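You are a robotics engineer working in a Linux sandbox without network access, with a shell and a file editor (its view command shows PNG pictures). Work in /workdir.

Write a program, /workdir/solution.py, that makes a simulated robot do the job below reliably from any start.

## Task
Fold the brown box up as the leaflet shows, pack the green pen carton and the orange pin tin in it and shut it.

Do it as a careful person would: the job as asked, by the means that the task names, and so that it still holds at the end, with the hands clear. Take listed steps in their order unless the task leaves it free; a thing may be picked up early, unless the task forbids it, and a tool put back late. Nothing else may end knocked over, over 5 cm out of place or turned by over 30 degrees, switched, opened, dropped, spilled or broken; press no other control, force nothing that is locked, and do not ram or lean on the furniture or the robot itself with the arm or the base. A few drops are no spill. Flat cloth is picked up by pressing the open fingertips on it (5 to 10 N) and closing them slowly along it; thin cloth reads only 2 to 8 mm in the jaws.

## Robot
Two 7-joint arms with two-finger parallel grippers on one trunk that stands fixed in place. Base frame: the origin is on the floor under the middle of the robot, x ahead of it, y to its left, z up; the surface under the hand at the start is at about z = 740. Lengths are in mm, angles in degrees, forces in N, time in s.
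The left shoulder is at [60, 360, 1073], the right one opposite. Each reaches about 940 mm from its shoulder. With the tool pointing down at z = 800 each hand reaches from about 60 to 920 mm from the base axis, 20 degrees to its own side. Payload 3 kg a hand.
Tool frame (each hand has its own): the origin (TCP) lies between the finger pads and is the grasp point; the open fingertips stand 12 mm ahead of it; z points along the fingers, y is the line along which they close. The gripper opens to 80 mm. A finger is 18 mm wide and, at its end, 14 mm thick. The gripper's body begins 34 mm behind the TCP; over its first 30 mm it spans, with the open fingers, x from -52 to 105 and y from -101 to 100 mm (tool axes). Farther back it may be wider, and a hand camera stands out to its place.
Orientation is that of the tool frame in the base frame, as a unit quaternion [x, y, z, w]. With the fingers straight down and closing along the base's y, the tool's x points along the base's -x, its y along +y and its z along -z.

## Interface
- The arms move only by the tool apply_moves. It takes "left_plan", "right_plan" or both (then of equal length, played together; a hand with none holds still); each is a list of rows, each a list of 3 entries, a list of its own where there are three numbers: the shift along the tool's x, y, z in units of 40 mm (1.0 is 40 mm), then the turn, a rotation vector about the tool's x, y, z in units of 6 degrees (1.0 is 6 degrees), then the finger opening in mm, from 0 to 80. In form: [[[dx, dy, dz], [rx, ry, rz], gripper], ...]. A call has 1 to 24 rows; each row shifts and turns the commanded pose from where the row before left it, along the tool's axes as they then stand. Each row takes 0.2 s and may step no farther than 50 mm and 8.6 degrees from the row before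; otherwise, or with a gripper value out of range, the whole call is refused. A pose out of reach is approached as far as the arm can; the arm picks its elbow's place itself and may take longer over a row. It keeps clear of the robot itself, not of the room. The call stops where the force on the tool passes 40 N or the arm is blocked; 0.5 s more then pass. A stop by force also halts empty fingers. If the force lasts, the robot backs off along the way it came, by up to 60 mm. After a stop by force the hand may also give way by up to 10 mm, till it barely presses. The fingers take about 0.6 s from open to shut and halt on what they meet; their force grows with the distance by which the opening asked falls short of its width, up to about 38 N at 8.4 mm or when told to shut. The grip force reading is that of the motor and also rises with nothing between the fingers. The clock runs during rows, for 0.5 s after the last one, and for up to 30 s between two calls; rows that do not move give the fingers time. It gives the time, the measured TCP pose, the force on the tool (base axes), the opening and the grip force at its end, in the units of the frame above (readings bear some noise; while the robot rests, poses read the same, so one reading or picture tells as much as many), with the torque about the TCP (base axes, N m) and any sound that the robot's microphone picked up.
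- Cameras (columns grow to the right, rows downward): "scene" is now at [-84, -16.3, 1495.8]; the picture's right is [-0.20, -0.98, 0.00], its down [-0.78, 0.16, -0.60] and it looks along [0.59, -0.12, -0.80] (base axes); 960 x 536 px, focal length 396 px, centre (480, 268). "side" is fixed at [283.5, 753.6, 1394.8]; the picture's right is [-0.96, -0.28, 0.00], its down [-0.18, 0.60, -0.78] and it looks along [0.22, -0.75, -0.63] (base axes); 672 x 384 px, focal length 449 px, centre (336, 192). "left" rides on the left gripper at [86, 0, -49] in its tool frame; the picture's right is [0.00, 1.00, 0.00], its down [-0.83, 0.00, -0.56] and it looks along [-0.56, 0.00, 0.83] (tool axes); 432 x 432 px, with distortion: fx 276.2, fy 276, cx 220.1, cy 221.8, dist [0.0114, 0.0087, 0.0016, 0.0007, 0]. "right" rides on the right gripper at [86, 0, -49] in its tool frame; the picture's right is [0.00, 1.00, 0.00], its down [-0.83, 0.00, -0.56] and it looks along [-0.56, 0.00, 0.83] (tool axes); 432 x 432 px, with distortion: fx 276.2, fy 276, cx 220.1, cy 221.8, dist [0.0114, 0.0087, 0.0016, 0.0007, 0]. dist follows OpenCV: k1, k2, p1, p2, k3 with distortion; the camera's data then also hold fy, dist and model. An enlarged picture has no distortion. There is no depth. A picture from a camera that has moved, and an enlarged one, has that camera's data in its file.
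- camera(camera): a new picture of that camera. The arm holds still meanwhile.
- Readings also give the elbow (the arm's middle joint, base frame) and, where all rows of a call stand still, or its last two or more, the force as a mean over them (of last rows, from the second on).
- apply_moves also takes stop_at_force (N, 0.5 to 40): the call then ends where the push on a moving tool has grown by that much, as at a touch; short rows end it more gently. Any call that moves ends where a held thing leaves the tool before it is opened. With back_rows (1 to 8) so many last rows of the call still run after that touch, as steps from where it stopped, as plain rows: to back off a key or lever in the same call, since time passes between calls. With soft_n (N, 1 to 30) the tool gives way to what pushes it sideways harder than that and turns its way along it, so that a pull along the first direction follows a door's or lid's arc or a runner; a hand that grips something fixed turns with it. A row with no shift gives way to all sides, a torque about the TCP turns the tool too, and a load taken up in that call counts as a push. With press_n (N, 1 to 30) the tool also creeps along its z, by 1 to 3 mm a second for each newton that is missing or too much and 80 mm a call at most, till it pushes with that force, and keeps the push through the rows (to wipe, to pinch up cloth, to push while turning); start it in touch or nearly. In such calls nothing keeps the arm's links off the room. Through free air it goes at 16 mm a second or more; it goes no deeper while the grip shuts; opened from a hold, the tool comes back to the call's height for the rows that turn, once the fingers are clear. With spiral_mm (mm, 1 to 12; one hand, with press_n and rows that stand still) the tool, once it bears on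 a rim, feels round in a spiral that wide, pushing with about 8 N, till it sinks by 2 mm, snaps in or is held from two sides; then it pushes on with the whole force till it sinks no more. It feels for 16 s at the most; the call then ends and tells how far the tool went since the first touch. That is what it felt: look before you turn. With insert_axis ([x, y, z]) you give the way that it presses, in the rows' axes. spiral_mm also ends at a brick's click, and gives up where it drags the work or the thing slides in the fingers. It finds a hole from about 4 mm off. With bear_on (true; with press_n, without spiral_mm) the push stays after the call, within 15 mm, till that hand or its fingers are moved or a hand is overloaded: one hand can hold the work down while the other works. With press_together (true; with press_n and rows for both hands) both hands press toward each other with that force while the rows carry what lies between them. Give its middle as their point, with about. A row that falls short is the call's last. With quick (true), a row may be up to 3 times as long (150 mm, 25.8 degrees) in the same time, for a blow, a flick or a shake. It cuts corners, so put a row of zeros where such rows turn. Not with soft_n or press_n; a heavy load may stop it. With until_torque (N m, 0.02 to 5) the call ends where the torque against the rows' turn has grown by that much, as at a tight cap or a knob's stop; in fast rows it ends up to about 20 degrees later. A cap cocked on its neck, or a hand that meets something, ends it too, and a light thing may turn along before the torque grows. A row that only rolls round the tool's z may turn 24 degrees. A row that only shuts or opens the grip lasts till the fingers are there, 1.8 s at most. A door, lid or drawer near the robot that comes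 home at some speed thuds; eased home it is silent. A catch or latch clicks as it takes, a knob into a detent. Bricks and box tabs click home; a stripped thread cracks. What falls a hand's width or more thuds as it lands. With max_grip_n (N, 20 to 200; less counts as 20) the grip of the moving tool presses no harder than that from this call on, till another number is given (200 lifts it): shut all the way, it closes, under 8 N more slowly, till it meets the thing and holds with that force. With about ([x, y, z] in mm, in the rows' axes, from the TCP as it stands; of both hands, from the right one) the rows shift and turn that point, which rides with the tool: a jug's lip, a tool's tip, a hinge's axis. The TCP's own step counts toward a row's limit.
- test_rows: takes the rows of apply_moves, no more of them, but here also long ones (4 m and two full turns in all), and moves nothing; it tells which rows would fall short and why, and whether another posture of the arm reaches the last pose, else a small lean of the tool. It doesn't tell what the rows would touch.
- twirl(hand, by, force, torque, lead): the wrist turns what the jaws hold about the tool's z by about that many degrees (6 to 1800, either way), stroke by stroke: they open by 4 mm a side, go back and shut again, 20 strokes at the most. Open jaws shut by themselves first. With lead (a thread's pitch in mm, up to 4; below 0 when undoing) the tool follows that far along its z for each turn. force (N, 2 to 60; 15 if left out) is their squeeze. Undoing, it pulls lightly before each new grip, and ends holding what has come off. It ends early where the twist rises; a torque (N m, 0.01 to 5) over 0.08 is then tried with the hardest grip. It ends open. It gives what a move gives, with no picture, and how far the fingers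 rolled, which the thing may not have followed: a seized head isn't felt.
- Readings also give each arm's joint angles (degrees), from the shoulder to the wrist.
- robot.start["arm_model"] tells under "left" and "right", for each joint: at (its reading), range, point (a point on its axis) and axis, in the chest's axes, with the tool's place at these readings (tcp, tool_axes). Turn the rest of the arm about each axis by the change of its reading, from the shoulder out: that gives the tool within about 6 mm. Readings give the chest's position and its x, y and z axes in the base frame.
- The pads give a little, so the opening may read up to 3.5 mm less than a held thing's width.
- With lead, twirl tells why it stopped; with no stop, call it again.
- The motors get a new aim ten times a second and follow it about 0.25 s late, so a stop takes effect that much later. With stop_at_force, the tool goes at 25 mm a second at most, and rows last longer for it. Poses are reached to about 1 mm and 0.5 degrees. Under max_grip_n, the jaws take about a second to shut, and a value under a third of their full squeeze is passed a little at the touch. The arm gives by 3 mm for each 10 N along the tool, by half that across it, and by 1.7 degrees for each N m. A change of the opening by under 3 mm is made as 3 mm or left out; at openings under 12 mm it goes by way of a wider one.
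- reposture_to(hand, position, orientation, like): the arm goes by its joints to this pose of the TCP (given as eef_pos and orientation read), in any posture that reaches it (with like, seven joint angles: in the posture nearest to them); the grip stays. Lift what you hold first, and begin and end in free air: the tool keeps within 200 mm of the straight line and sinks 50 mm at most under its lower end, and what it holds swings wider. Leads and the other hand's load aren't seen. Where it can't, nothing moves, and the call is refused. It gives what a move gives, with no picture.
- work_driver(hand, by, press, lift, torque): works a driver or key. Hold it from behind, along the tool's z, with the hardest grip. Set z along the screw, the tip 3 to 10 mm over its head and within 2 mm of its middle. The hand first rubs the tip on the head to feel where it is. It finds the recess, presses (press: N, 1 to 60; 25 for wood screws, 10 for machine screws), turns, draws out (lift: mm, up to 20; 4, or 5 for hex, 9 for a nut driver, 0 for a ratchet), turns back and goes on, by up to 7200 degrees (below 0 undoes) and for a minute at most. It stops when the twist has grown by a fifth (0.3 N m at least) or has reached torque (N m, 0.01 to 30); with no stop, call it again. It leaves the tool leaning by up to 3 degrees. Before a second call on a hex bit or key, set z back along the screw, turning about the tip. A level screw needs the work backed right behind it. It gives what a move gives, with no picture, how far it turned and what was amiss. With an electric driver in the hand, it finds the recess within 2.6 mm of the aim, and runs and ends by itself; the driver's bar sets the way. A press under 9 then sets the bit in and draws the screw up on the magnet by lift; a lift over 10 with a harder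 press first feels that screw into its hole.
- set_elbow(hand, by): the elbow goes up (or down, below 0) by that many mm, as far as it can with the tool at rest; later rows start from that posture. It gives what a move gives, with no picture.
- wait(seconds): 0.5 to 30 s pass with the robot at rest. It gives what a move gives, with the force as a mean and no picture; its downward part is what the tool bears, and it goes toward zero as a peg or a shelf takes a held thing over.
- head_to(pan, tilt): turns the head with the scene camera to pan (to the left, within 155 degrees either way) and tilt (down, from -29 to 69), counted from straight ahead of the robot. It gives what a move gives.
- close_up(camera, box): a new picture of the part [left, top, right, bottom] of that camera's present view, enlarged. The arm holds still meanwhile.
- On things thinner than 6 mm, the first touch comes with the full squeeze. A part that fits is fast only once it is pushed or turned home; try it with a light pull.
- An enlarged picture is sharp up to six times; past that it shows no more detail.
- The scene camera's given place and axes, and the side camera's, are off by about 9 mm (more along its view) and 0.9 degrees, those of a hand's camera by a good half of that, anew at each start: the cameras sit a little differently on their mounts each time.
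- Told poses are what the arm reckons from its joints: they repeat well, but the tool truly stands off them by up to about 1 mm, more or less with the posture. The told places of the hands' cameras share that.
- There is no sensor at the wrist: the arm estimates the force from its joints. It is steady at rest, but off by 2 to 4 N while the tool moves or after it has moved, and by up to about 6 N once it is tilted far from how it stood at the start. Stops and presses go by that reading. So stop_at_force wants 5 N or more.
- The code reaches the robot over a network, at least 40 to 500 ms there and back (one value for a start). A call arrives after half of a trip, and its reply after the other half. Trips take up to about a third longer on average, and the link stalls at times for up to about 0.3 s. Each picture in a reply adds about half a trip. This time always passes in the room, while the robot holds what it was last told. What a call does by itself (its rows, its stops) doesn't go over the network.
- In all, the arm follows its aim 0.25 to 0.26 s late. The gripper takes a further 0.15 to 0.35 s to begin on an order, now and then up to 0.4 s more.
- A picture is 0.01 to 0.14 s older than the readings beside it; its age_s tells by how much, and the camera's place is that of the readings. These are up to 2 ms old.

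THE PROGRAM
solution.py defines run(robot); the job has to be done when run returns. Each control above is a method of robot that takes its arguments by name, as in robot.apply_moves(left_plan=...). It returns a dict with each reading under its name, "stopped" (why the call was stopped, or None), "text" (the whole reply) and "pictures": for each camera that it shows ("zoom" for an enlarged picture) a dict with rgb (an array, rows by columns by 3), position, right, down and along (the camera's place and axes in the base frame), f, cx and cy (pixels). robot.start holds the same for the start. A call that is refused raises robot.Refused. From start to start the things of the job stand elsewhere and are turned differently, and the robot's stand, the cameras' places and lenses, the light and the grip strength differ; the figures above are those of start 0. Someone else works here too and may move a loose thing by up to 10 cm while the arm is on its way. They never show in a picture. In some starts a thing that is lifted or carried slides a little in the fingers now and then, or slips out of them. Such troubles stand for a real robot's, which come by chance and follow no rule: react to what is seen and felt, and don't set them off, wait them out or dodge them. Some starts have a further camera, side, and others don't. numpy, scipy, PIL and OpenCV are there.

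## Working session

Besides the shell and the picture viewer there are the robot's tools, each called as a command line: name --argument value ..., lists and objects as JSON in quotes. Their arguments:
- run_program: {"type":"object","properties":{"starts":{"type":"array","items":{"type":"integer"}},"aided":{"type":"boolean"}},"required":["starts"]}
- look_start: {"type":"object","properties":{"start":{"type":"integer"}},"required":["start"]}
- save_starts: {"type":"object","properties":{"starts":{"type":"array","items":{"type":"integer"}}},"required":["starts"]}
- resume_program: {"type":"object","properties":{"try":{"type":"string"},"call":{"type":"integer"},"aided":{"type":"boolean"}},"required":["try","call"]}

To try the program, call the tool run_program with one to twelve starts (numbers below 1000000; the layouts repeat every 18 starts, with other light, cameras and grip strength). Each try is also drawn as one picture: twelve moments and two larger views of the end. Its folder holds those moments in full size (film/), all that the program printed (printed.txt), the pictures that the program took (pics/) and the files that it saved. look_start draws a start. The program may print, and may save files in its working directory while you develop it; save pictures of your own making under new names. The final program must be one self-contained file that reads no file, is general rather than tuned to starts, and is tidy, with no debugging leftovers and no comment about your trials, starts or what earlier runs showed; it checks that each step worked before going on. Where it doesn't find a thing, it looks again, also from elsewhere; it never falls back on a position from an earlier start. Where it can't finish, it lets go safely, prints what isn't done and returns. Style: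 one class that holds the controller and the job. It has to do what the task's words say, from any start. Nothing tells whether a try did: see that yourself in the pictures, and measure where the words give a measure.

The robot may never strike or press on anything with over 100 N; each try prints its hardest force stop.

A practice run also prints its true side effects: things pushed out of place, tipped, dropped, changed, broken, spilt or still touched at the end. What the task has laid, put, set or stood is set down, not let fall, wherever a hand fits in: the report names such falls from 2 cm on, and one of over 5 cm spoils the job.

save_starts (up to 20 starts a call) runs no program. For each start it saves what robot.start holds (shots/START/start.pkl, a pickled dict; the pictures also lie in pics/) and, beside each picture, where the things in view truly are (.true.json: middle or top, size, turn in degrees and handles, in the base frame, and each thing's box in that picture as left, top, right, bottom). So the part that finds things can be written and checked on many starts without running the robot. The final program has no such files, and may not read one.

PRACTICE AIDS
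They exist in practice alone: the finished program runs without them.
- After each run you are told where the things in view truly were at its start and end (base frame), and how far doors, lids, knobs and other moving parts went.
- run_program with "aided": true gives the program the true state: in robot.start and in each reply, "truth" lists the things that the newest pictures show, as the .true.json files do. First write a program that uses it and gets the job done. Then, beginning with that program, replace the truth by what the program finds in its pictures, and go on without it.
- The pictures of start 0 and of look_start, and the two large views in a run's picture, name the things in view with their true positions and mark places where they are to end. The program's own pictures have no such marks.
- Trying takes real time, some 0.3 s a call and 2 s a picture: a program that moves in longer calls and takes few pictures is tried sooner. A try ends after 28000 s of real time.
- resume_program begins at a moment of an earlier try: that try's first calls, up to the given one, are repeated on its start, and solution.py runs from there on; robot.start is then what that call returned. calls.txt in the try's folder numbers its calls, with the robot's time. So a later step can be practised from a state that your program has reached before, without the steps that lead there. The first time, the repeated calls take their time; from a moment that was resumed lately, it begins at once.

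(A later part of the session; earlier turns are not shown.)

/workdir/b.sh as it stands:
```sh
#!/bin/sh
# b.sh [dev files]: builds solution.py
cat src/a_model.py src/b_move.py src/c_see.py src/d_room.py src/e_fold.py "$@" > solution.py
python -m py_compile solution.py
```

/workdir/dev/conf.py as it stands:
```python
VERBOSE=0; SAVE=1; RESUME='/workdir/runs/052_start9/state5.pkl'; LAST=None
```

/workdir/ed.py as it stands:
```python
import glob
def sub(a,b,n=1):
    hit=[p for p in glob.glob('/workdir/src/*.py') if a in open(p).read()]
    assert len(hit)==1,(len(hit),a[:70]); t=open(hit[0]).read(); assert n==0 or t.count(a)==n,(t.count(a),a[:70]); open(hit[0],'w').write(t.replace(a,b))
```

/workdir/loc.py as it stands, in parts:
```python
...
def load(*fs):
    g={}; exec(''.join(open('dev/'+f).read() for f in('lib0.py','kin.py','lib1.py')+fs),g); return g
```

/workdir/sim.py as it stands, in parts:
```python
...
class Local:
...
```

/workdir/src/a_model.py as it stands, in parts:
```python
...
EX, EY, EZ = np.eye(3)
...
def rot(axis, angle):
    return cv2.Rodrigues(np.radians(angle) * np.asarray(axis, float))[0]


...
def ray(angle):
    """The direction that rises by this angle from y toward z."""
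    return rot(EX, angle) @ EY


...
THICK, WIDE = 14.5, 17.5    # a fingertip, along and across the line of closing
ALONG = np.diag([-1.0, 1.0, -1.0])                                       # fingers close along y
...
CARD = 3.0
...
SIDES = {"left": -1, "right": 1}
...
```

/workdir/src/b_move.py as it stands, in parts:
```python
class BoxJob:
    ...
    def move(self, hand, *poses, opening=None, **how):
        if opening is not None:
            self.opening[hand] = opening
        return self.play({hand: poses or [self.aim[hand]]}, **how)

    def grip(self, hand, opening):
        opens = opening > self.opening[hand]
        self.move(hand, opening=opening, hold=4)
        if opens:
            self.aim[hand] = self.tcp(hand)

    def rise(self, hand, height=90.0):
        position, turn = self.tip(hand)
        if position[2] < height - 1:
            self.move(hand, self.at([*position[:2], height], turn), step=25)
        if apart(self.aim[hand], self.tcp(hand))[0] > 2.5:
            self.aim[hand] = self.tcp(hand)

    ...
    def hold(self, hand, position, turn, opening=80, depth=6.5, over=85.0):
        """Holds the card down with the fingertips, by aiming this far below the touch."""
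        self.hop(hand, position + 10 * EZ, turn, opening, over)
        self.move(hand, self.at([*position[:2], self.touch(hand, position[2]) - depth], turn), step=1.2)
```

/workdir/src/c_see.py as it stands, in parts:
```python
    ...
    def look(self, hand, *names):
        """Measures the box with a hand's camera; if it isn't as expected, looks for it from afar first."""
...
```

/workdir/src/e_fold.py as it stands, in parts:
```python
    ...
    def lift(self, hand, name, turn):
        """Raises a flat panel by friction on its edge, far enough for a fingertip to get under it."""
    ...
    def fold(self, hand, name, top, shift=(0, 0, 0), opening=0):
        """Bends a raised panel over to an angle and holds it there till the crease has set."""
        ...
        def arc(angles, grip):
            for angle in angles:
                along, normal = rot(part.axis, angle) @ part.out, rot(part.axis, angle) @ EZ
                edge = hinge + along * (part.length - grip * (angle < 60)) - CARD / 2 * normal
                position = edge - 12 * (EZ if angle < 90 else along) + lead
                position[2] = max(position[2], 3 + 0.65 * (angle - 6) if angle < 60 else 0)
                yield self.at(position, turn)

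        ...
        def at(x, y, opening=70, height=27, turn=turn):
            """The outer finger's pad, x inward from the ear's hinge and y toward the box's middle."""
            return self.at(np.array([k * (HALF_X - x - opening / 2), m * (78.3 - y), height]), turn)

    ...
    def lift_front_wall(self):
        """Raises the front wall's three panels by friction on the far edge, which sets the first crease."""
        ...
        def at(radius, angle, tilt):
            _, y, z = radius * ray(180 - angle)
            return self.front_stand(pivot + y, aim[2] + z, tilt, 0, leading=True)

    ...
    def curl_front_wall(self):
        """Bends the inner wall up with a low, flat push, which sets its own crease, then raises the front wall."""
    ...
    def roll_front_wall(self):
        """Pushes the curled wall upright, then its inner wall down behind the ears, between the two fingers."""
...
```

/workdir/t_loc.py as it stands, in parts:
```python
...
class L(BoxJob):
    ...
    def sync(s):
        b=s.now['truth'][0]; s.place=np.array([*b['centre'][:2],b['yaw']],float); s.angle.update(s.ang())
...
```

```bash
cd /workdir; cat > t_roll.py <<'E'
from t_loc import *
import copy, mujoco
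def setup(side=83,ear=96,**k):
    r=sim.Local(500,80,0,angles={**{f'{x} side':side for x in SIDES},**{f'{x} front ear':ear for x in SIDES}},kin=False,**k); j=L(r); j.working={'left','right'}; j.quiet=True; j.sync()
    j.hold('left',np.array([0,148,CARD]),ALONG); j.lift_front_wall(); j.curl_front_wall(); j.rise('right'); j.sync(); return r,j
def trace(side=83,ear=96,err=(0,0,0),show=False,**k):
    r,j=setup(side,ear,**k); j.place=j.place+err; old=r.run; peak=[0,0,0,0]
    def ang(): return [round(np.degrees(r.d.joint(n).qpos[0])) for n in('front wall','wall top','inner wall','left front ear','left side')]
    a0=ang()
    def run(*a,**k):
        x=old(*a,**k); q=ang(); peak[0]=max(peak[0],round(np.linalg.norm(r.F['right']))); peak[1]=max(peak[1],q[3]); peak[2]=max(peak[2],q[2]); peak[3]=max(peak[3],q[0])
        if show and q[0]>70: print(q,np.round(r.F['right']),round(r.grip['right']))
        return x
    r.run=run
    try: j.roll_front_wall(); e='ok'
    except InterruptedError: e='STOP'
    print(side,ear,err,k,a0,ang(),e,'peak F,ear,IW,FW',peak,flush=True); return r,j
def go(k): trace(**k)
if __name__=='__main__':
    trace(err=(0,1.5,0),show=True)
E
time python t_roll.py
```

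```text
[73, 19, 41, 94, 81] [ 0. -3.  0.] 44
[77, 19, 41, 94, 81] [ 0. -3. -0.] 44
[79, 19, 41, 94, 81] [ 0. -3.  0.] 44
[82, 19, 42, 94, 81] [ 0. -3.  0.] 44
[83, 20, 43, 94, 81] [ 0. -3.  0.] 44
[82, 21, 44, 94, 81] [ 0. -3.  1.] 44
[82, 21, 46, 94, 81] [ 0. -3.  1.] 44
[81, 22, 47, 94, 81] [ 0. -3.  1.] 44
[80, 22, 48, 94, 81] [ 0. -2.  1.] 44
[82, 24, 50, 94, 81] [ 0. -3.  1.] 44
[82, 23, 50, 94, 81] [ 0. -2.  1.] 44
[84, 24, 51, 94, 81] [ 0. -3.  2.] 44
[86, 27, 55, 94, 81] [-0. -2.  3.] 44
[86, 29, 59, 94, 81] [ 0. -2.  4.] 44
[87, 32, 64, 94, 81] [ 0. -1.  4.] 44
[87, 32, 64, 94, 81] [ 0. -1.  4.] 44
[87, 33, 66, 94, 81] [ 0. -1.  5.] 44
[88, 33, 68, 94, 81] [ 0. -2.  6.] 44
[89, 33, 71, 96, 82] [-0. -1.  7.] 44
[90, 34, 72, 96, 82] [-0. -1.  8.] 44
[91, 37, 72, 96, 83] [ 0. -2.  7.] 44
[91, 37, 72, 96, 83] [ 0. -2.  7.] 44
[91, 38, 72, 95, 83] [ 0. -0.  6.] 44
[90, 40, 75, 94, 83] [-0. -1.  8.] 41
[91, 42, 76, 94, 84] [ 0. -2.  8.] 41
[91, 44, 77, 94, 84] [ 0. -3.  9.] 41
[91, 45, 80, 94, 84] [ 0. -3. 10.] 41
[91, 45, 80, 94, 84] [ 0. -2.  8.] 41
[90, 45, 80, 94, 85] [ 0. -0.  7.] 41
[89, 45, 88, 91, 85] [ 0. -5.  7.] 35
[90, 47, 88, 92, 85] [ 0. -4.  9.] 35
[90, 49, 88, 93, 85] [ 0. -2. 11.] 35
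[90, 51, 88, 93, 86] [-0. -0. 10.] 35
[90, 51, 88, 93, 86] [ 0. -0.  8.] 35
[90, 52, 88, 92, 86] [ 0. -0.  7.] 35
83 96 (0, 1.5, 0) {} [35, 13, 39, 94, 81] [90, 52, 88, 92, 86] ok peak F,ear,IW,FW [11, 96, 88, 91]
real	0m31.918s
user	0m29.684s
sys	0m0.142s
```

```bash
cd /workdir; cat > /tmp/e.py <<'E'
from ed import sub
sub("""        lead = part.out * (THICK if part.out[0] else WIDE / 2)
""","""        lead = part.out * (THICK if part.out[0] else WIDE / 2)
        under = np.clip(part.length * ray(self.angle[name] + 3)[2] - 3, 4, 10)
""")
sub("""                position = edge - 12 * (EZ if angle < 90 else along) + lead
                position[2] = max(position[2], 3 + 0.65 * (angle - 6) if angle < 60 else 0)
                yield self.at(position, turn)
""","""                x, y, z = edge + lead - (under * EZ if angle < 60 else 12 * (EZ if angle < 90 else along))
                yield self.at(np.array([x, y, max(z, 3)]), turn)
""")
sub("*arc([*range(6, top, 7), top], 2)","*arc([*range(6, top, 7), top], 3)")
sub("""        for _ in range(4):
            if self.angle[name] > enough:
                break
            if self.angle[name] < 10:
                self.lift(hand, name, turn)
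            else:
                self.fold(hand, name, top, **how)
            self.look(hand, name)
""","""        for _ in range(2):
            if self.angle[name] < 25:
                self.lift(hand, name, turn)
                self.look(hand, name)
            if 8 < self.angle[name] <= enough:
                self.fold(hand, name, top, **how)
                self.look(hand, name)
""")
sub("*range(8, 41, 4))]\n        self.move(hand, *(self.at(*point) for point in path), hold=2)","*range(8, 49, 4))]\n        self.move(hand, *(self.at(*point) for point in path), hold=5)")
sub("rot(part.axis, 40) @ part.out * (lag + 5)","rot(part.axis, 48) @ part.out * (lag + 5)")
sub("""        if self.clicks < 2:
            self.move("right", at(-70, 14), at(-70, 3), step=1, hold=2)
""","""        with suppress(InterruptedError):
            self.move("right", at(-70, 14), at(-70, 3), step=1, hold=8)
""")
sub("""return self.angle["back wall"] > 25""","""return self.angle["back wall"] > 15""")
E
python /tmp/e.py 2>&1 || PYTHONPATH=. python /tmp/e.py; echo "VERBOSE=0; SAVE=1" > dev/conf.py; ./b.sh dev/log.py; python - <<'E'
import json,glob
for i in range(18):
    t=json.load(open(glob.glob(f'/workdir/shots/{i}/**/*scene*.true.json',recursive=True)[0]))
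    t=t if isinstance(t,list) else t['things']
    print(i,[(x['name'][:9],x['centre'][:2],x.get('yaw')) for x in t if x['name'] in('brown box','green pen carton','orange pin tin') or 'leaf' in x['name']])
E
```

```text
0 [('brown box', [574.0, 65.0], -14.0), ('green pen', [402.0, -190.0], 144.0), ('orange pi', [562.0, -185.0], 175.0)]
1 [('brown box', [479.0, 23.0], 1.0), ('green pen', [638.0, -214.0], 41.0), ('orange pi', [756.0, -207.0], 170.0), ('box leafl', [852.0, 182.0], -82.0)]
2 [('brown box', [463.0, 215.0], -18.0), ('green pen', [331.0, -44.0], -58.0), ('orange pi', [500.0, -65.0], -158.0)]
3 [('brown box', [418.0, 165.0], 2.0), ('green pen', [498.0, -8.0], -163.0), ('orange pi', [511.0, -100.0], 87.0), ('box leafl', [850.0, 298.0], -77.0)]
4 [('brown box', [413.0, 92.0], -17.0), ('green pen', [379.0, -244.0], -30.0), ('orange pi', [516.0, -177.0], -36.0), ('box leafl', [720.0, 52.0], -93.0)]
5 [('brown box', [493.0, 136.0], 8.0), ('green pen', [496.0, -169.0], 150.0), ('orange pi', [679.0, -115.0], -70.0)]
6 [('brown box', [535.0, 147.0], 23.0), ('green pen', [533.0, -15.0], -170.0), ('orange pi', [704.0, 22.0], -156.0)]
7 [('brown box', [574.0, 239.0], 0.0), ('green pen', [522.0, -152.0], -51.0), ('orange pi', [551.0, -39.0], 173.0)]
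8 [('brown box', [538.0, 124.0], -23.0), ('green pen', [481.0, -225.0], 102.0), ('orange pi', [741.0, -204.0], 16.0)]
9 [('brown box', [372.0, 118.0], 0.0), ('green pen', [333.0, -199.0], -70.0), ('orange pi', [494.0, -201.0], 127.0), ('box leafl', [820.0, 38.0], -81.0)]
10 [('brown box', [418.0, 260.0], -17.0), ('green pen', [424.0, -39.0], -98.0), ('orange pi', [518.0, -19.0], -121.0)]
11 [('brown box', [427.0, 126.0], 6.0), ('green pen', [414.0, -157.0], 171.0), ('orange pi', [575.0, -66.0], -119.0), ('box leafl', [721.0, 205.0], -91.0)]
12 [('brown box', [441.0, 186.0], -11.0), ('green pen', [420.0, -125.0], -156.0), ('orange pi', [622.0, -49.0], 139.0), ('box leafl', [766.0, 269.0], -105.0)]
13 [('brown box', [410.0, 121.0], -18.0), ('green pen', [497.0, -132.0], -155.0), ('orange pi', [640.0, -177.0], -40.0), ('box leafl', [779.0, 276.0], -71.0)]
14 [('brown box', [580.0, 28.0], -13.0), ('green pen', [502.0, -152.0], 168.0), ('orange pi', [712.0, -192.0], 134.0)]
15 [('brown box', [449.0, 3.0], -20.0), ('green pen', [443.0, -193.0], -118.0), ('orange pi', [616.0, -180.0], -162.0), ('box leafl', [893.0, 15.0], -102.0)]
16 [('brown box', [478.0, 103.0], -8.0), ('green pen', [551.0, -151.0], -4.0), ('orange pi', [674.0, -100.0], 89.0), ('box leafl', [845.0, 168.0], -94.0)]
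17 [('brown box', [448.0, 276.0], -13.0), ('green pen', [404.0, -44.0], 102.0), ('orange pi', [624.0, 46.0], 79.0)]
```

run_program --starts '[0,10]' --aided true

```text
start 0: the program ran to its end; ended at 344 s after 178 calls; force stops 1, the hardest at 40 N; side effects: none; picture: runs/055_start0/film.png
truly, at the start (base frame, mm): brown box middle [574.0, 65.0, 741.0], turned -14.0 degrees; green pen carton middle [402.0, -190.0, 749.0], turned 144.0 degrees; brown box inside top [575.0, 67.0, 743.0], turned -14.0 degrees; orange pin tin middle [562.0, -185.0, 749.0], turned 175.0 degrees; brown box left back ear middle [485.0, 198.0, 741.0], turned to 0.0 degrees (shut 90.0, open 0.0); brown box back wall middle [601.0, 171.0, 741.0], turned to -0.0 degrees (shut 90.0, open 0.0); brown box left side middle [459.0, 94.0, 741.0], turned to 0.0 degrees (shut 90.0, open 0.0); brown box left lid wing middle [522.0, 302.0, 741.0], turned to 0.0 degrees (shut 90.0, open 0.0); brown box lid middle [626.0, 272.0, 741.0], turned to 0.0 degrees (shut 90.0, open 0.0); brown box right back ear middle [716.0, 140.0, 741.0], turned to 0.0 degrees (shut 90.0, open 0.0); brown box inner wall middle [533.0, -100.0, 741.0], turned to -0.0 degrees (shut 90.0, open 0.0); brown box left front ear middle [433.0, -10.0, 741.0], turned to -0.0 degrees (shut 90.0, open 0.0); brown box front wall middle [548.0, -41.0, 741.0], turned to -0.0 degrees (shut 90.0, open 0.0); brown box right side middle [690.0, 36.0, 741.0], turned to 0.0 degrees (shut 90.0, open 0.0); brown box wall top middle [540.0, -71.0, 741.0], turned to -0.0 degrees (shut 90.0, open 0.0); brown box right lid wing middle [732.0, 249.0, 741.0], turned to 0.0 degrees (shut 90.0, open 0.0)
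truly, at the end (base frame, mm): brown box middle [484.0, 48.0, 741.0], turned -9.0 degrees; green pen carton middle [684.0, -193.0, 749.0], turned -150.0 degrees; brown box inside top [485.0, 50.0, 743.0], turned -9.0 degrees; orange pin tin middle [360.0, -215.0, 749.0], turned 130.0 degrees; thumb nut middle [580.0, 650.0, 747.0], turned 90.0 degrees; brown box lid flap middle [531.0, 357.0, 742.0], turned to 0.0 degrees (shut 90.0, open 0.0); brown box left lid wing middle [410.0, 278.0, 742.0], turned to 0.1 degrees (shut 90.0, open 0.0); die spring middle [660.0, 650.0, 752.0], turned 90.0 degrees; brown box lid middle [516.0, 259.0, 741.0], turned to -0.0 degrees (shut 90.0, open 0.0)
truly, parts that move: brown box left back ear turns from 90 (shut) to 0 (open) degrees: 0 at the start, -35.9 to 0.3 on the way, -16.1 at the end; brown box back wall turns from 90 (shut) to 0 (open) degrees: -0 at the start, -0 to -0 on the way, 0 at the end; brown box left side turns from 90 (shut) to 0 (open) degrees: 0 at the start, 0 to 148.8 on the way, 86.4 at the end; brown box left lid wing turns from 90 (shut) to 0 (open) degrees: 0 at the start, 0 to 0.1 on the way, 0.1 at the end; brown box lid turns from 90 (shut) to 0 (open) degrees: 0 at the start, 0 to 0 on the way, -0 at the end; brown box right back ear turns from 90 (shut) to 0 (open) degrees: 0 at the start, -25.6 to 0.2 on the way, -10.3 at the end; brown box inner wall turns from 90 (shut) to 0 (open) degrees: -0 at the start, -0 to -0 on the way, -0 at the end; brown box left front ear turns from 90 (shut) to 0 (open) degrees: -0 at the start, -36 to -0 on the way, -16.1 at the end
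Stopped: the box can't be made out. Not done: folding the right side up; folding the front ears in; rolling the front wall over them; folding the back ears in; folding the lid's flap; folding the lid's left wing; folding the lid's right wing; folding the back wall up; packing the green pen carton; packing the orange pin tin; shutting the lid.
calls 178 t 343.5

start 10: the program ran to its end; ended at 1295 s after 604 calls; force stops 16, the hardest at 43 N; side effects: none; picture: runs/055_start10/film.png
truly, at the start (base frame, mm): brown box middle [418.0, 260.0, 742.0], turned -17.0 degrees; green pen carton middle [424.0, -39.0, 749.0], turned -98.0 degrees; brown box inside top [419.0, 262.0, 743.0], turned -17.0 degrees; orange pin tin middle [518.0, -19.0, 749.0], turned -121.0 degrees; brown box right front ear middle [500.0, 122.0, 742.0], turned to 0.0 degrees (shut 90.0, open 0.0); brown box left back ear middle [337.0, 398.0, 742.0], turned to -0.0 degrees (shut 90.0, open 0.0); brown box back wall middle [451.0, 365.0, 742.0], turned to -0.1 degrees (shut 90.0, open 0.0); brown box left lid wing middle [379.0, 499.0, 742.0], turned to -0.0 degrees (shut 90.0, open 0.0); brown box inner wall middle [368.0, 98.0, 742.0], turned to 0.0 degrees (shut 90.0, open 0.0); brown box wall top middle [377.0, 127.0, 742.0], turned to -0.0 degrees (shut 90.0, open 0.0); brown box lid middle [482.0, 464.0, 742.0], turned to 0.1 degrees (shut 90.0, open 0.0); brown box left side middle [305.0, 296.0, 742.0], turned to -0.0 degrees (shut 90.0, open 0.0); brown box front wall middle [386.0, 156.0, 742.0], turned to 0.0 degrees (shut 90.0, open 0.0); brown box right side middle [532.0, 225.0, 742.0], turned to -0.0 degrees (shut 90.0, open 0.0); brown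 box right back ear middle [564.0, 328.0, 742.0], turned to -0.0 degrees (shut 90.0, open 0.0); brown box lid flap middle [511.0, 559.0, 741.0], turned to -0.0 degrees (shut 90.0, open 0.0)
truly, at the end (base frame, mm): brown box middle [568.0, 44.0, 742.0], turned 30.0 degrees; green pen carton middle [732.0, -49.0, 749.0], turned -150.0 degrees; brown box inside top [567.0, 45.0, 743.0], turned 30.0 degrees; orange pin tin middle [600.0, -96.0, 749.0], turned -76.0 degrees; brown box lid flap middle [418.0, 303.0, 762.0], turned to 63.8 degrees (shut 90.0, open 0.0); brown box right lid wing middle [553.0, 286.0, 742.0], turned to 0.2 degrees (shut 90.0, open 0.0); thumb nut middle [580.0, 800.0, 747.0], turned 90.0 degrees; brown box lid middle [461.0, 228.0, 741.0], turned to 0.0 degrees (shut 90.0, open 0.0)
truly, parts that move: brown box right front ear turns from 90 (shut) to 0 (open) degrees: 0 at the start, -23.1 to 156.9 on the way, 89.6 at the end; brown box left back ear turns from 90 (shut) to 0 (open) degrees: -0 at the start, -26.4 to 161.4 on the way, 94.3 at the end; brown box back wall turns from 90 (shut) to 0 (open) degrees: -0.1 at the start, -0.3 to 3.1 on the way, -0 at the end; brown box left lid wing turns from 90 (shut) to 0 (open) degrees: -0 at the start, -0 to 0.4 on the way, 0.3 at the end; brown box inner wall turns from 90 (shut) to 0 (open) degrees: 0 at the start, 0 to 109.4 on the way, 90 at the end; brown box wall top turns from 90 (shut) to 0 (open) degrees: -0 at the start, -0 to 97.2 on the way, 89.2 at the end; brown box lid turns from 90 (shut) to 0 (open) degrees: 0.1 at the start, -0.1 to 0.1 on the way, 0 at the end; brown box left side turns from 90 (shut) to 0 (open) degrees: -0 at the start, -0 to 145.9 on the way,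 90.5 at the end
Stopped: folding the lid's left wing failed. Not done: folding the lid's left wing; folding the lid's right wing; folding the back wall up; packing the green pen carton; packing the orange pin tin; shutting the lid.
calls 604 t 1294.8
```

```bash
cd /workdir; ls -la --time-style=full-iso runs | tail -3
```

```text
drwxr-xr-x  4 agent agent 4096 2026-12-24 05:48:42.874305568 +0000 054_start9
drwxr-xr-x  4 agent agent 4096 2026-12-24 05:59:22.654332553 +0000 055_start0
drwxr-xr-x  4 agent agent 4096 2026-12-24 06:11:53.098364205 +0000 055_start10
```

```bash
cd /workdir; ls -la --time-style=full-iso runs/055_start*/state[0-3].pkl runs/055_start*/pics/00*scene.png; cut -c1-200 runs/055_start0/log.txt
```

```text
-rw-r--r-- 1 agent agent  792515 1970-01-01 00:00:00.000000000 +0000 runs/055_start0/pics/000_scene.png
-rw-r--r-- 1 agent agent  799726 1970-01-01 00:00:00.000000000 +0000 runs/055_start0/pics/003_scene.png
-rw-r--r-- 1 agent agent    1257 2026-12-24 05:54:09.379020481 +0000 runs/055_start0/state0.pkl
-rw-r--r-- 1 agent agent    5480 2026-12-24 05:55:09.814000648 +0000 runs/055_start0/state1.pkl
-rw-r--r-- 1 agent agent 2336916 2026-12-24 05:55:12.176906148 +0000 runs/055_start0/state2.pkl
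-rw-r--r-- 1 agent agent 2337245 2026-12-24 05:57:46.290328488 +0000 runs/055_start0/state3.pkl
-rw-r--r-- 1 agent agent  627357 1970-01-01 00:00:00.000000000 +0000 runs/055_start10/pics/000_scene.png
-rw-r--r-- 1 agent agent  640703 1970-01-01 00:00:00.000000000 +0000 runs/055_start10/pics/004_scene.png
-rw-r--r-- 1 agent agent    1257 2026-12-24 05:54:11.131590295 +0000 runs/055_start10/state0.pkl
-rw-r--r-- 1 agent agent    5554 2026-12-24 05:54:47.495421994 +0000 runs/055_start10/state1.pkl
-rw-r--r-- 1 agent agent 2336996 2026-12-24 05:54:49.850321046 +0000 runs/055_start10/state2.pkl
-rw-r--r-- 1 agent agent 2337243 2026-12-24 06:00:56.366880772 +0000 runs/055_start10/state3.pkl
   0    0.0 ==== 0 finding the blank
   1    2.7 ~  [574.  65. -14.   0.]
   3    4.1 > search
   3    4.1   match scene True est [569.6  57.1 -13.9]  | err [-4.4 -7.9  0.1] 
   5   13.9 posture left [-66.  40.  85. 115. -44.  68. -67.]
  15   33.5 posture right [-36.  35.  79. 113. -38.  65. -17.]
  25   47.1 > search
  25   47.1   match scene False est [566.1  55.1 -14. ]  | err [-7.9 -9.9  0. ] 
  27   52.3 posture left [-67.  40.  85. 116. -44.  68. -67.]
  37   67.8 posture right [-37.  35.  80. 114. -38.  65. -17.]
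  45   79.5 => True est [575.   64.7 -14. ]  | err [ 1.  -0.3 -0. ] 
  45   79.5 ==== 1 surveying the table
  47   81.5 spot scene ton [ 402.6 -187.7  143.7] True true [402.0, -190.0, 749.0] 144.0
  47   81.5 spot scene tin [ 562.3 -182.6  151. ] True true [562.0, -185.0, 749.0] 175.0
  47   81.5 => True est [575.   64.7 -14. ]  | err [ 1.  -0.3 -0. ] 
  47   81.5 ==== 2 folding the left side up
  47   81.5 route [480.  50.   0.] LS130 RS30 F105 [520.  40.   0.] BE100 LF38 LLW28 RLW38 L119
  47   81.5 > put_aside green pen carton
  49   88.8   posture right [-90.  39. 113. 154. -45.  54.  60.]
  51   90.0   spot right ton [ 402.  -191.8  144.2] True true [402.0, -190.0, 749.0] 144.0
  51   90.0   > pick green pen carton
  54   96.5   > put green pen carton [ 684. -192.   30.] 7.5
  62  108.3   spot right ton [ 683.9 -193.6   30.4] True true [684.0, -193.0, 749.0] -150.0
  62  108.3 > put_aside orange pin tin
  64  110.3   spot right tin [ 561.9 -185.8   39.1] True true [562.0, -185.0, 749.0] 175.0
  64  110.3   > pick orange pin tin
  67  116.3   > put orange pin tin [ 360. -216.  -30.] 7.5
  70  121.5     STOP stopped in row 5 (right hand): the force on the tool changed by as much as was a [[0.0, -1.0, -1.0], [0.0, -0.0, 2.0]]
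  75  128.3   spot right tin [ 359.4 -216.4   24.1] True true [360.0, -215.0, 749.0] 130.0
  75  128.3 > drag left side [480.  50.   0.]
  77  132.4   > hold left [-25.  30.   3.]
  79  137.7     posture left [-43.  39.  77. 120. -46.  59.  44.]
  82  142.8     . l cmd [-25.  30.  -2.] off [ 0.8 -0.4  4.4] a0.2 F [-3.  3. 14.] o 80.0
  83  145.3   STOP stopped in row 9 (left hand): the force on the tool passed its limit at 40 N (th [[1.0, -1.0, 1.0], [-0.0, 1.0, 0.0]]
  83  145.3   interrupted: stopped in row 9 (left hand): the force on the tool passed its limit a
  83  145.3 > withdraw
  84  147.0   ~  [511.  54. -12.   0.]
  89  159.6 posture right [-28.  39.  70. 113. -43.  60. -14.]
  91  161.4 match right True est [512.3  53.  -11.7]  | err [ 1.  -0.7 -0. ] 
  91  161.4 route [480.  50.   0.] LS130 RS30 F105 [520.  40.   0.] BE100 LF38 LLW28 RLW38 L119
  91  161.4 > drag left side [480.  50.   0.]
  92  166.5   > hold left [-25.  30.   3.]
  94  171.2     posture left [-50.  35.  86. 130. -44.  56.  52.]
  97  176.3     . l cmd [-25.  30.  -2.] off [ 0.1 -0.4  4.5] a0.4 F [-3.  2. 12.] o 79.8
  98  178.6   ~  [483.  50.  -9.   0.]
  98  178.6   . l cmd [-61.6  14.9  -2. ] off [ 1.8 -0.4  4.4] a0.6 F [ 3.  1. 13.] o 80.0
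 103  190.5 posture right [-42.  38.  83. 127. -46.  58. -21.]
 105  191.6 match right True est [483.1  47.8  -8.6]  | err [ 0.6 -2.   0.1] 
 105  191.6 route [483.  48.  -9.] LS132 RS41 F119 BE93 LF42 LLW22 RLW42 L112
 106  194.5 > hold left [52. 95.  3.] 80
 108  198.3   posture left [-51.  36.  80. 125. -44.  57.  46.]
 111  203.8   . l cmd [52.  95.  -4.1] off [2.1 0.3 6.4] a0.3 F [-3.  3. 18.] o 80.0
 113  205.1 match right True est [482.8  47.7  -8.8]  | err [-0.2 -2.2 -0.1] 
 113  205.1 > lift right left side
 113  205.1   > push_edge right [-146.7   20.     0. ] [-1.  0.  0.] 5.3
 115  210.9     . r cmd [-166.2   20.    -2. ] off [2.1 1.1 2.8] a0.3 F [-2. -4.  9.] o 0.0
 117  214.1     ~  [485.  50.  -8.   0.]
 117  214.1     . r cmd [-153.3   20.     0.7] off [-3.9  0.5  0.1] a0.5 F [-13.  -4.   4.] o 0.0
 118  215.2     . r cmd [-151.2   20.     0.7] off [-4.6  1.   0.1] a0.6 F [-15.  -6.   5.] o 0.0
 118  215.2     = (array([-151.2,   20. ,    0.7]), np.float64(4.57931276190115))
 119  219.7   ~ LS=46 [488.  49.  -8.   0.]
 119  219.7   . r cmd [-134.1   20.    41.3] off [-2.4  0.3  1.1] a0.5 F [-11.  -6.   7.] o 0.0
 120  222.3   ~ LS=20 
 122  227.2 ~  [486.  49.  -8.   0.]
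 123  227.2 match right True est [485.8  47.3  -8.1] LS=15 | err [-0.6 -1.6  0. ] LS=20
 123  227.2 > fold right left side 155
 125  236.6   ~ LBE=-21 LFE=-21 LS=145 
 125  236.6   . r cmd [-67.5 -55.   21.1] off [-1.   0.5  4.6] a0.3 F [-10.  -5.  14.] o 0.0
 127  244.5   ~ LBE=-16 LFE=-16 LS=86 
 130  248.3 match right True est [486.8  46.7  -7.9] LS=88 | err [-0.  -2.1 -0. ] LBE=-16 LFE=-16
 130  248.3 => True est [486.8  46.7  -7.9] LS=88 | err [-0.  -2.1 -0. ] LBE=-16 LFE=-16
 130  248.3 ==== 3 folding the right side up
 130  248.3 route [487.  47.  -8.] RS37 F119 BE95 LF42 LLW23 RLW42 L112
 131  251.3 > hold left [-52.  95.   3.] 80
 135  258.3   . l cmd [-52.   95.   -4.2] off [1.2 0.1 6.4] a0.3 F [-3.  3. 19.] o 79.8
 137  259.8 match right True est [486.3  46.8  -7.9] LS=88 | err [ 0.3 -2.2  0.1] LBE=-16 LFE=-16
 137  259.8 > lift right right side
 137  259.8   > push_edge right [146.7  20.    0. ] [1. 0. 0.] 5.3
 139  265.5     . r cmd [166.2  20.   -2. ] off [ 1.7 -0.7  2.9] a0.5 F [ 0. -1.  8.] o 0.0
 141  268.7     . r cmd [153.3  20.    0.8] off [ 4.8 -2.   0.2] a0.7 F [9. 0. 0.] o 0.0
 141  268.7     = (array([153.2,  20. ,   0.8]), np.float64(4.813579450577976))
 142  273.1   ~ RS=44 [484.  48.  -9.   0.]
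 142  273.1   . r cmd [136.3  20.   41.3] off [ 5.5 -3.1  0.2] a0.8 F [10. -2.  4.] o 0.0
 143  275.2   ~ RS=19 
 146  279.2 match right True est [485.   45.7  -8.4] LS=87 RS=15 | err [ 0.6 -2.3  0.3] LBE=-16 RS=19 LFE=-16
 146  279.2 > fold right right side 155
 148  287.7   ~ RBE=-15 RFE=-15 RS=143 
 148  287.7   . r cmd [ 67.5 -55.   21.1] off [ 3.7 -0.   6. ] a0.5 F [ 4. -4. 14.] o 0.0
 150  295.7   ~ RBE=-10 RFE=-10 RS=85 
 153  299.5 match right False est [484.3  45.3  -8.6] LS=88 RS=86 | err [-0.1 -2.4  0.1] LBE=-16 RBE=-10 LFE=-16 RFE=-10
 157  306.9 match scene True est [485.3  49.1  -8.5] LS=87 RS=87 | err [1.1 1.3 0. ] 
 159  311.6 posture right [-42.  36.  84. 128. -45.  56. -12.]
 161  312.7 match right False est [484.3  45.7  -8.5] LS=88 RS=86 | err [ 0.1 -2.3  0.1] RFE=-10 LFE=-16 RBE=-10 LBE=-16
 164  317.8 match scene True est [485.5  47.6  -8.5] LS=87 RS=87 | err [ 1.3 -0.2  0.1] 
 166  322.6 posture right [-42.  36.  84. 129. -44.  56. -13.]
 168  323.7 match right False est [484.2  45.9  -8.6] LS=88 RS=86 | err [-0.  -2.1  0.1] RFE=-10 LFE=-16 RBE=-10 LBE=-16
 171  329.2 match scene True est [484.7  50.2  -8.6] LS=88 RS=87 | err [ 0.5  2.4 -0. ] 
 173  334.4 posture right [-42.  36.  84. 128. -44.  57. -13.]
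 175  335.5 match right False est [484.2  46.   -8.5] LS=88 RS=86 | err [-0.1 -2.   0.1] RFE=-10 LFE=-16 RBE=-10 LBE=-16
 175  335.5 > withdraw
 178  343.5 mount {'scene': array([ -0.3,   0.1, -12.1,   0.4,  -0.6,   0.2]), 'left': array([ 1.8,  4. ,  4.1, -0.1,  0.1,  0.1]), 'right': array([ 2.2,  4.8, 21.4, -0.2, -0.1, -0.7])}
```

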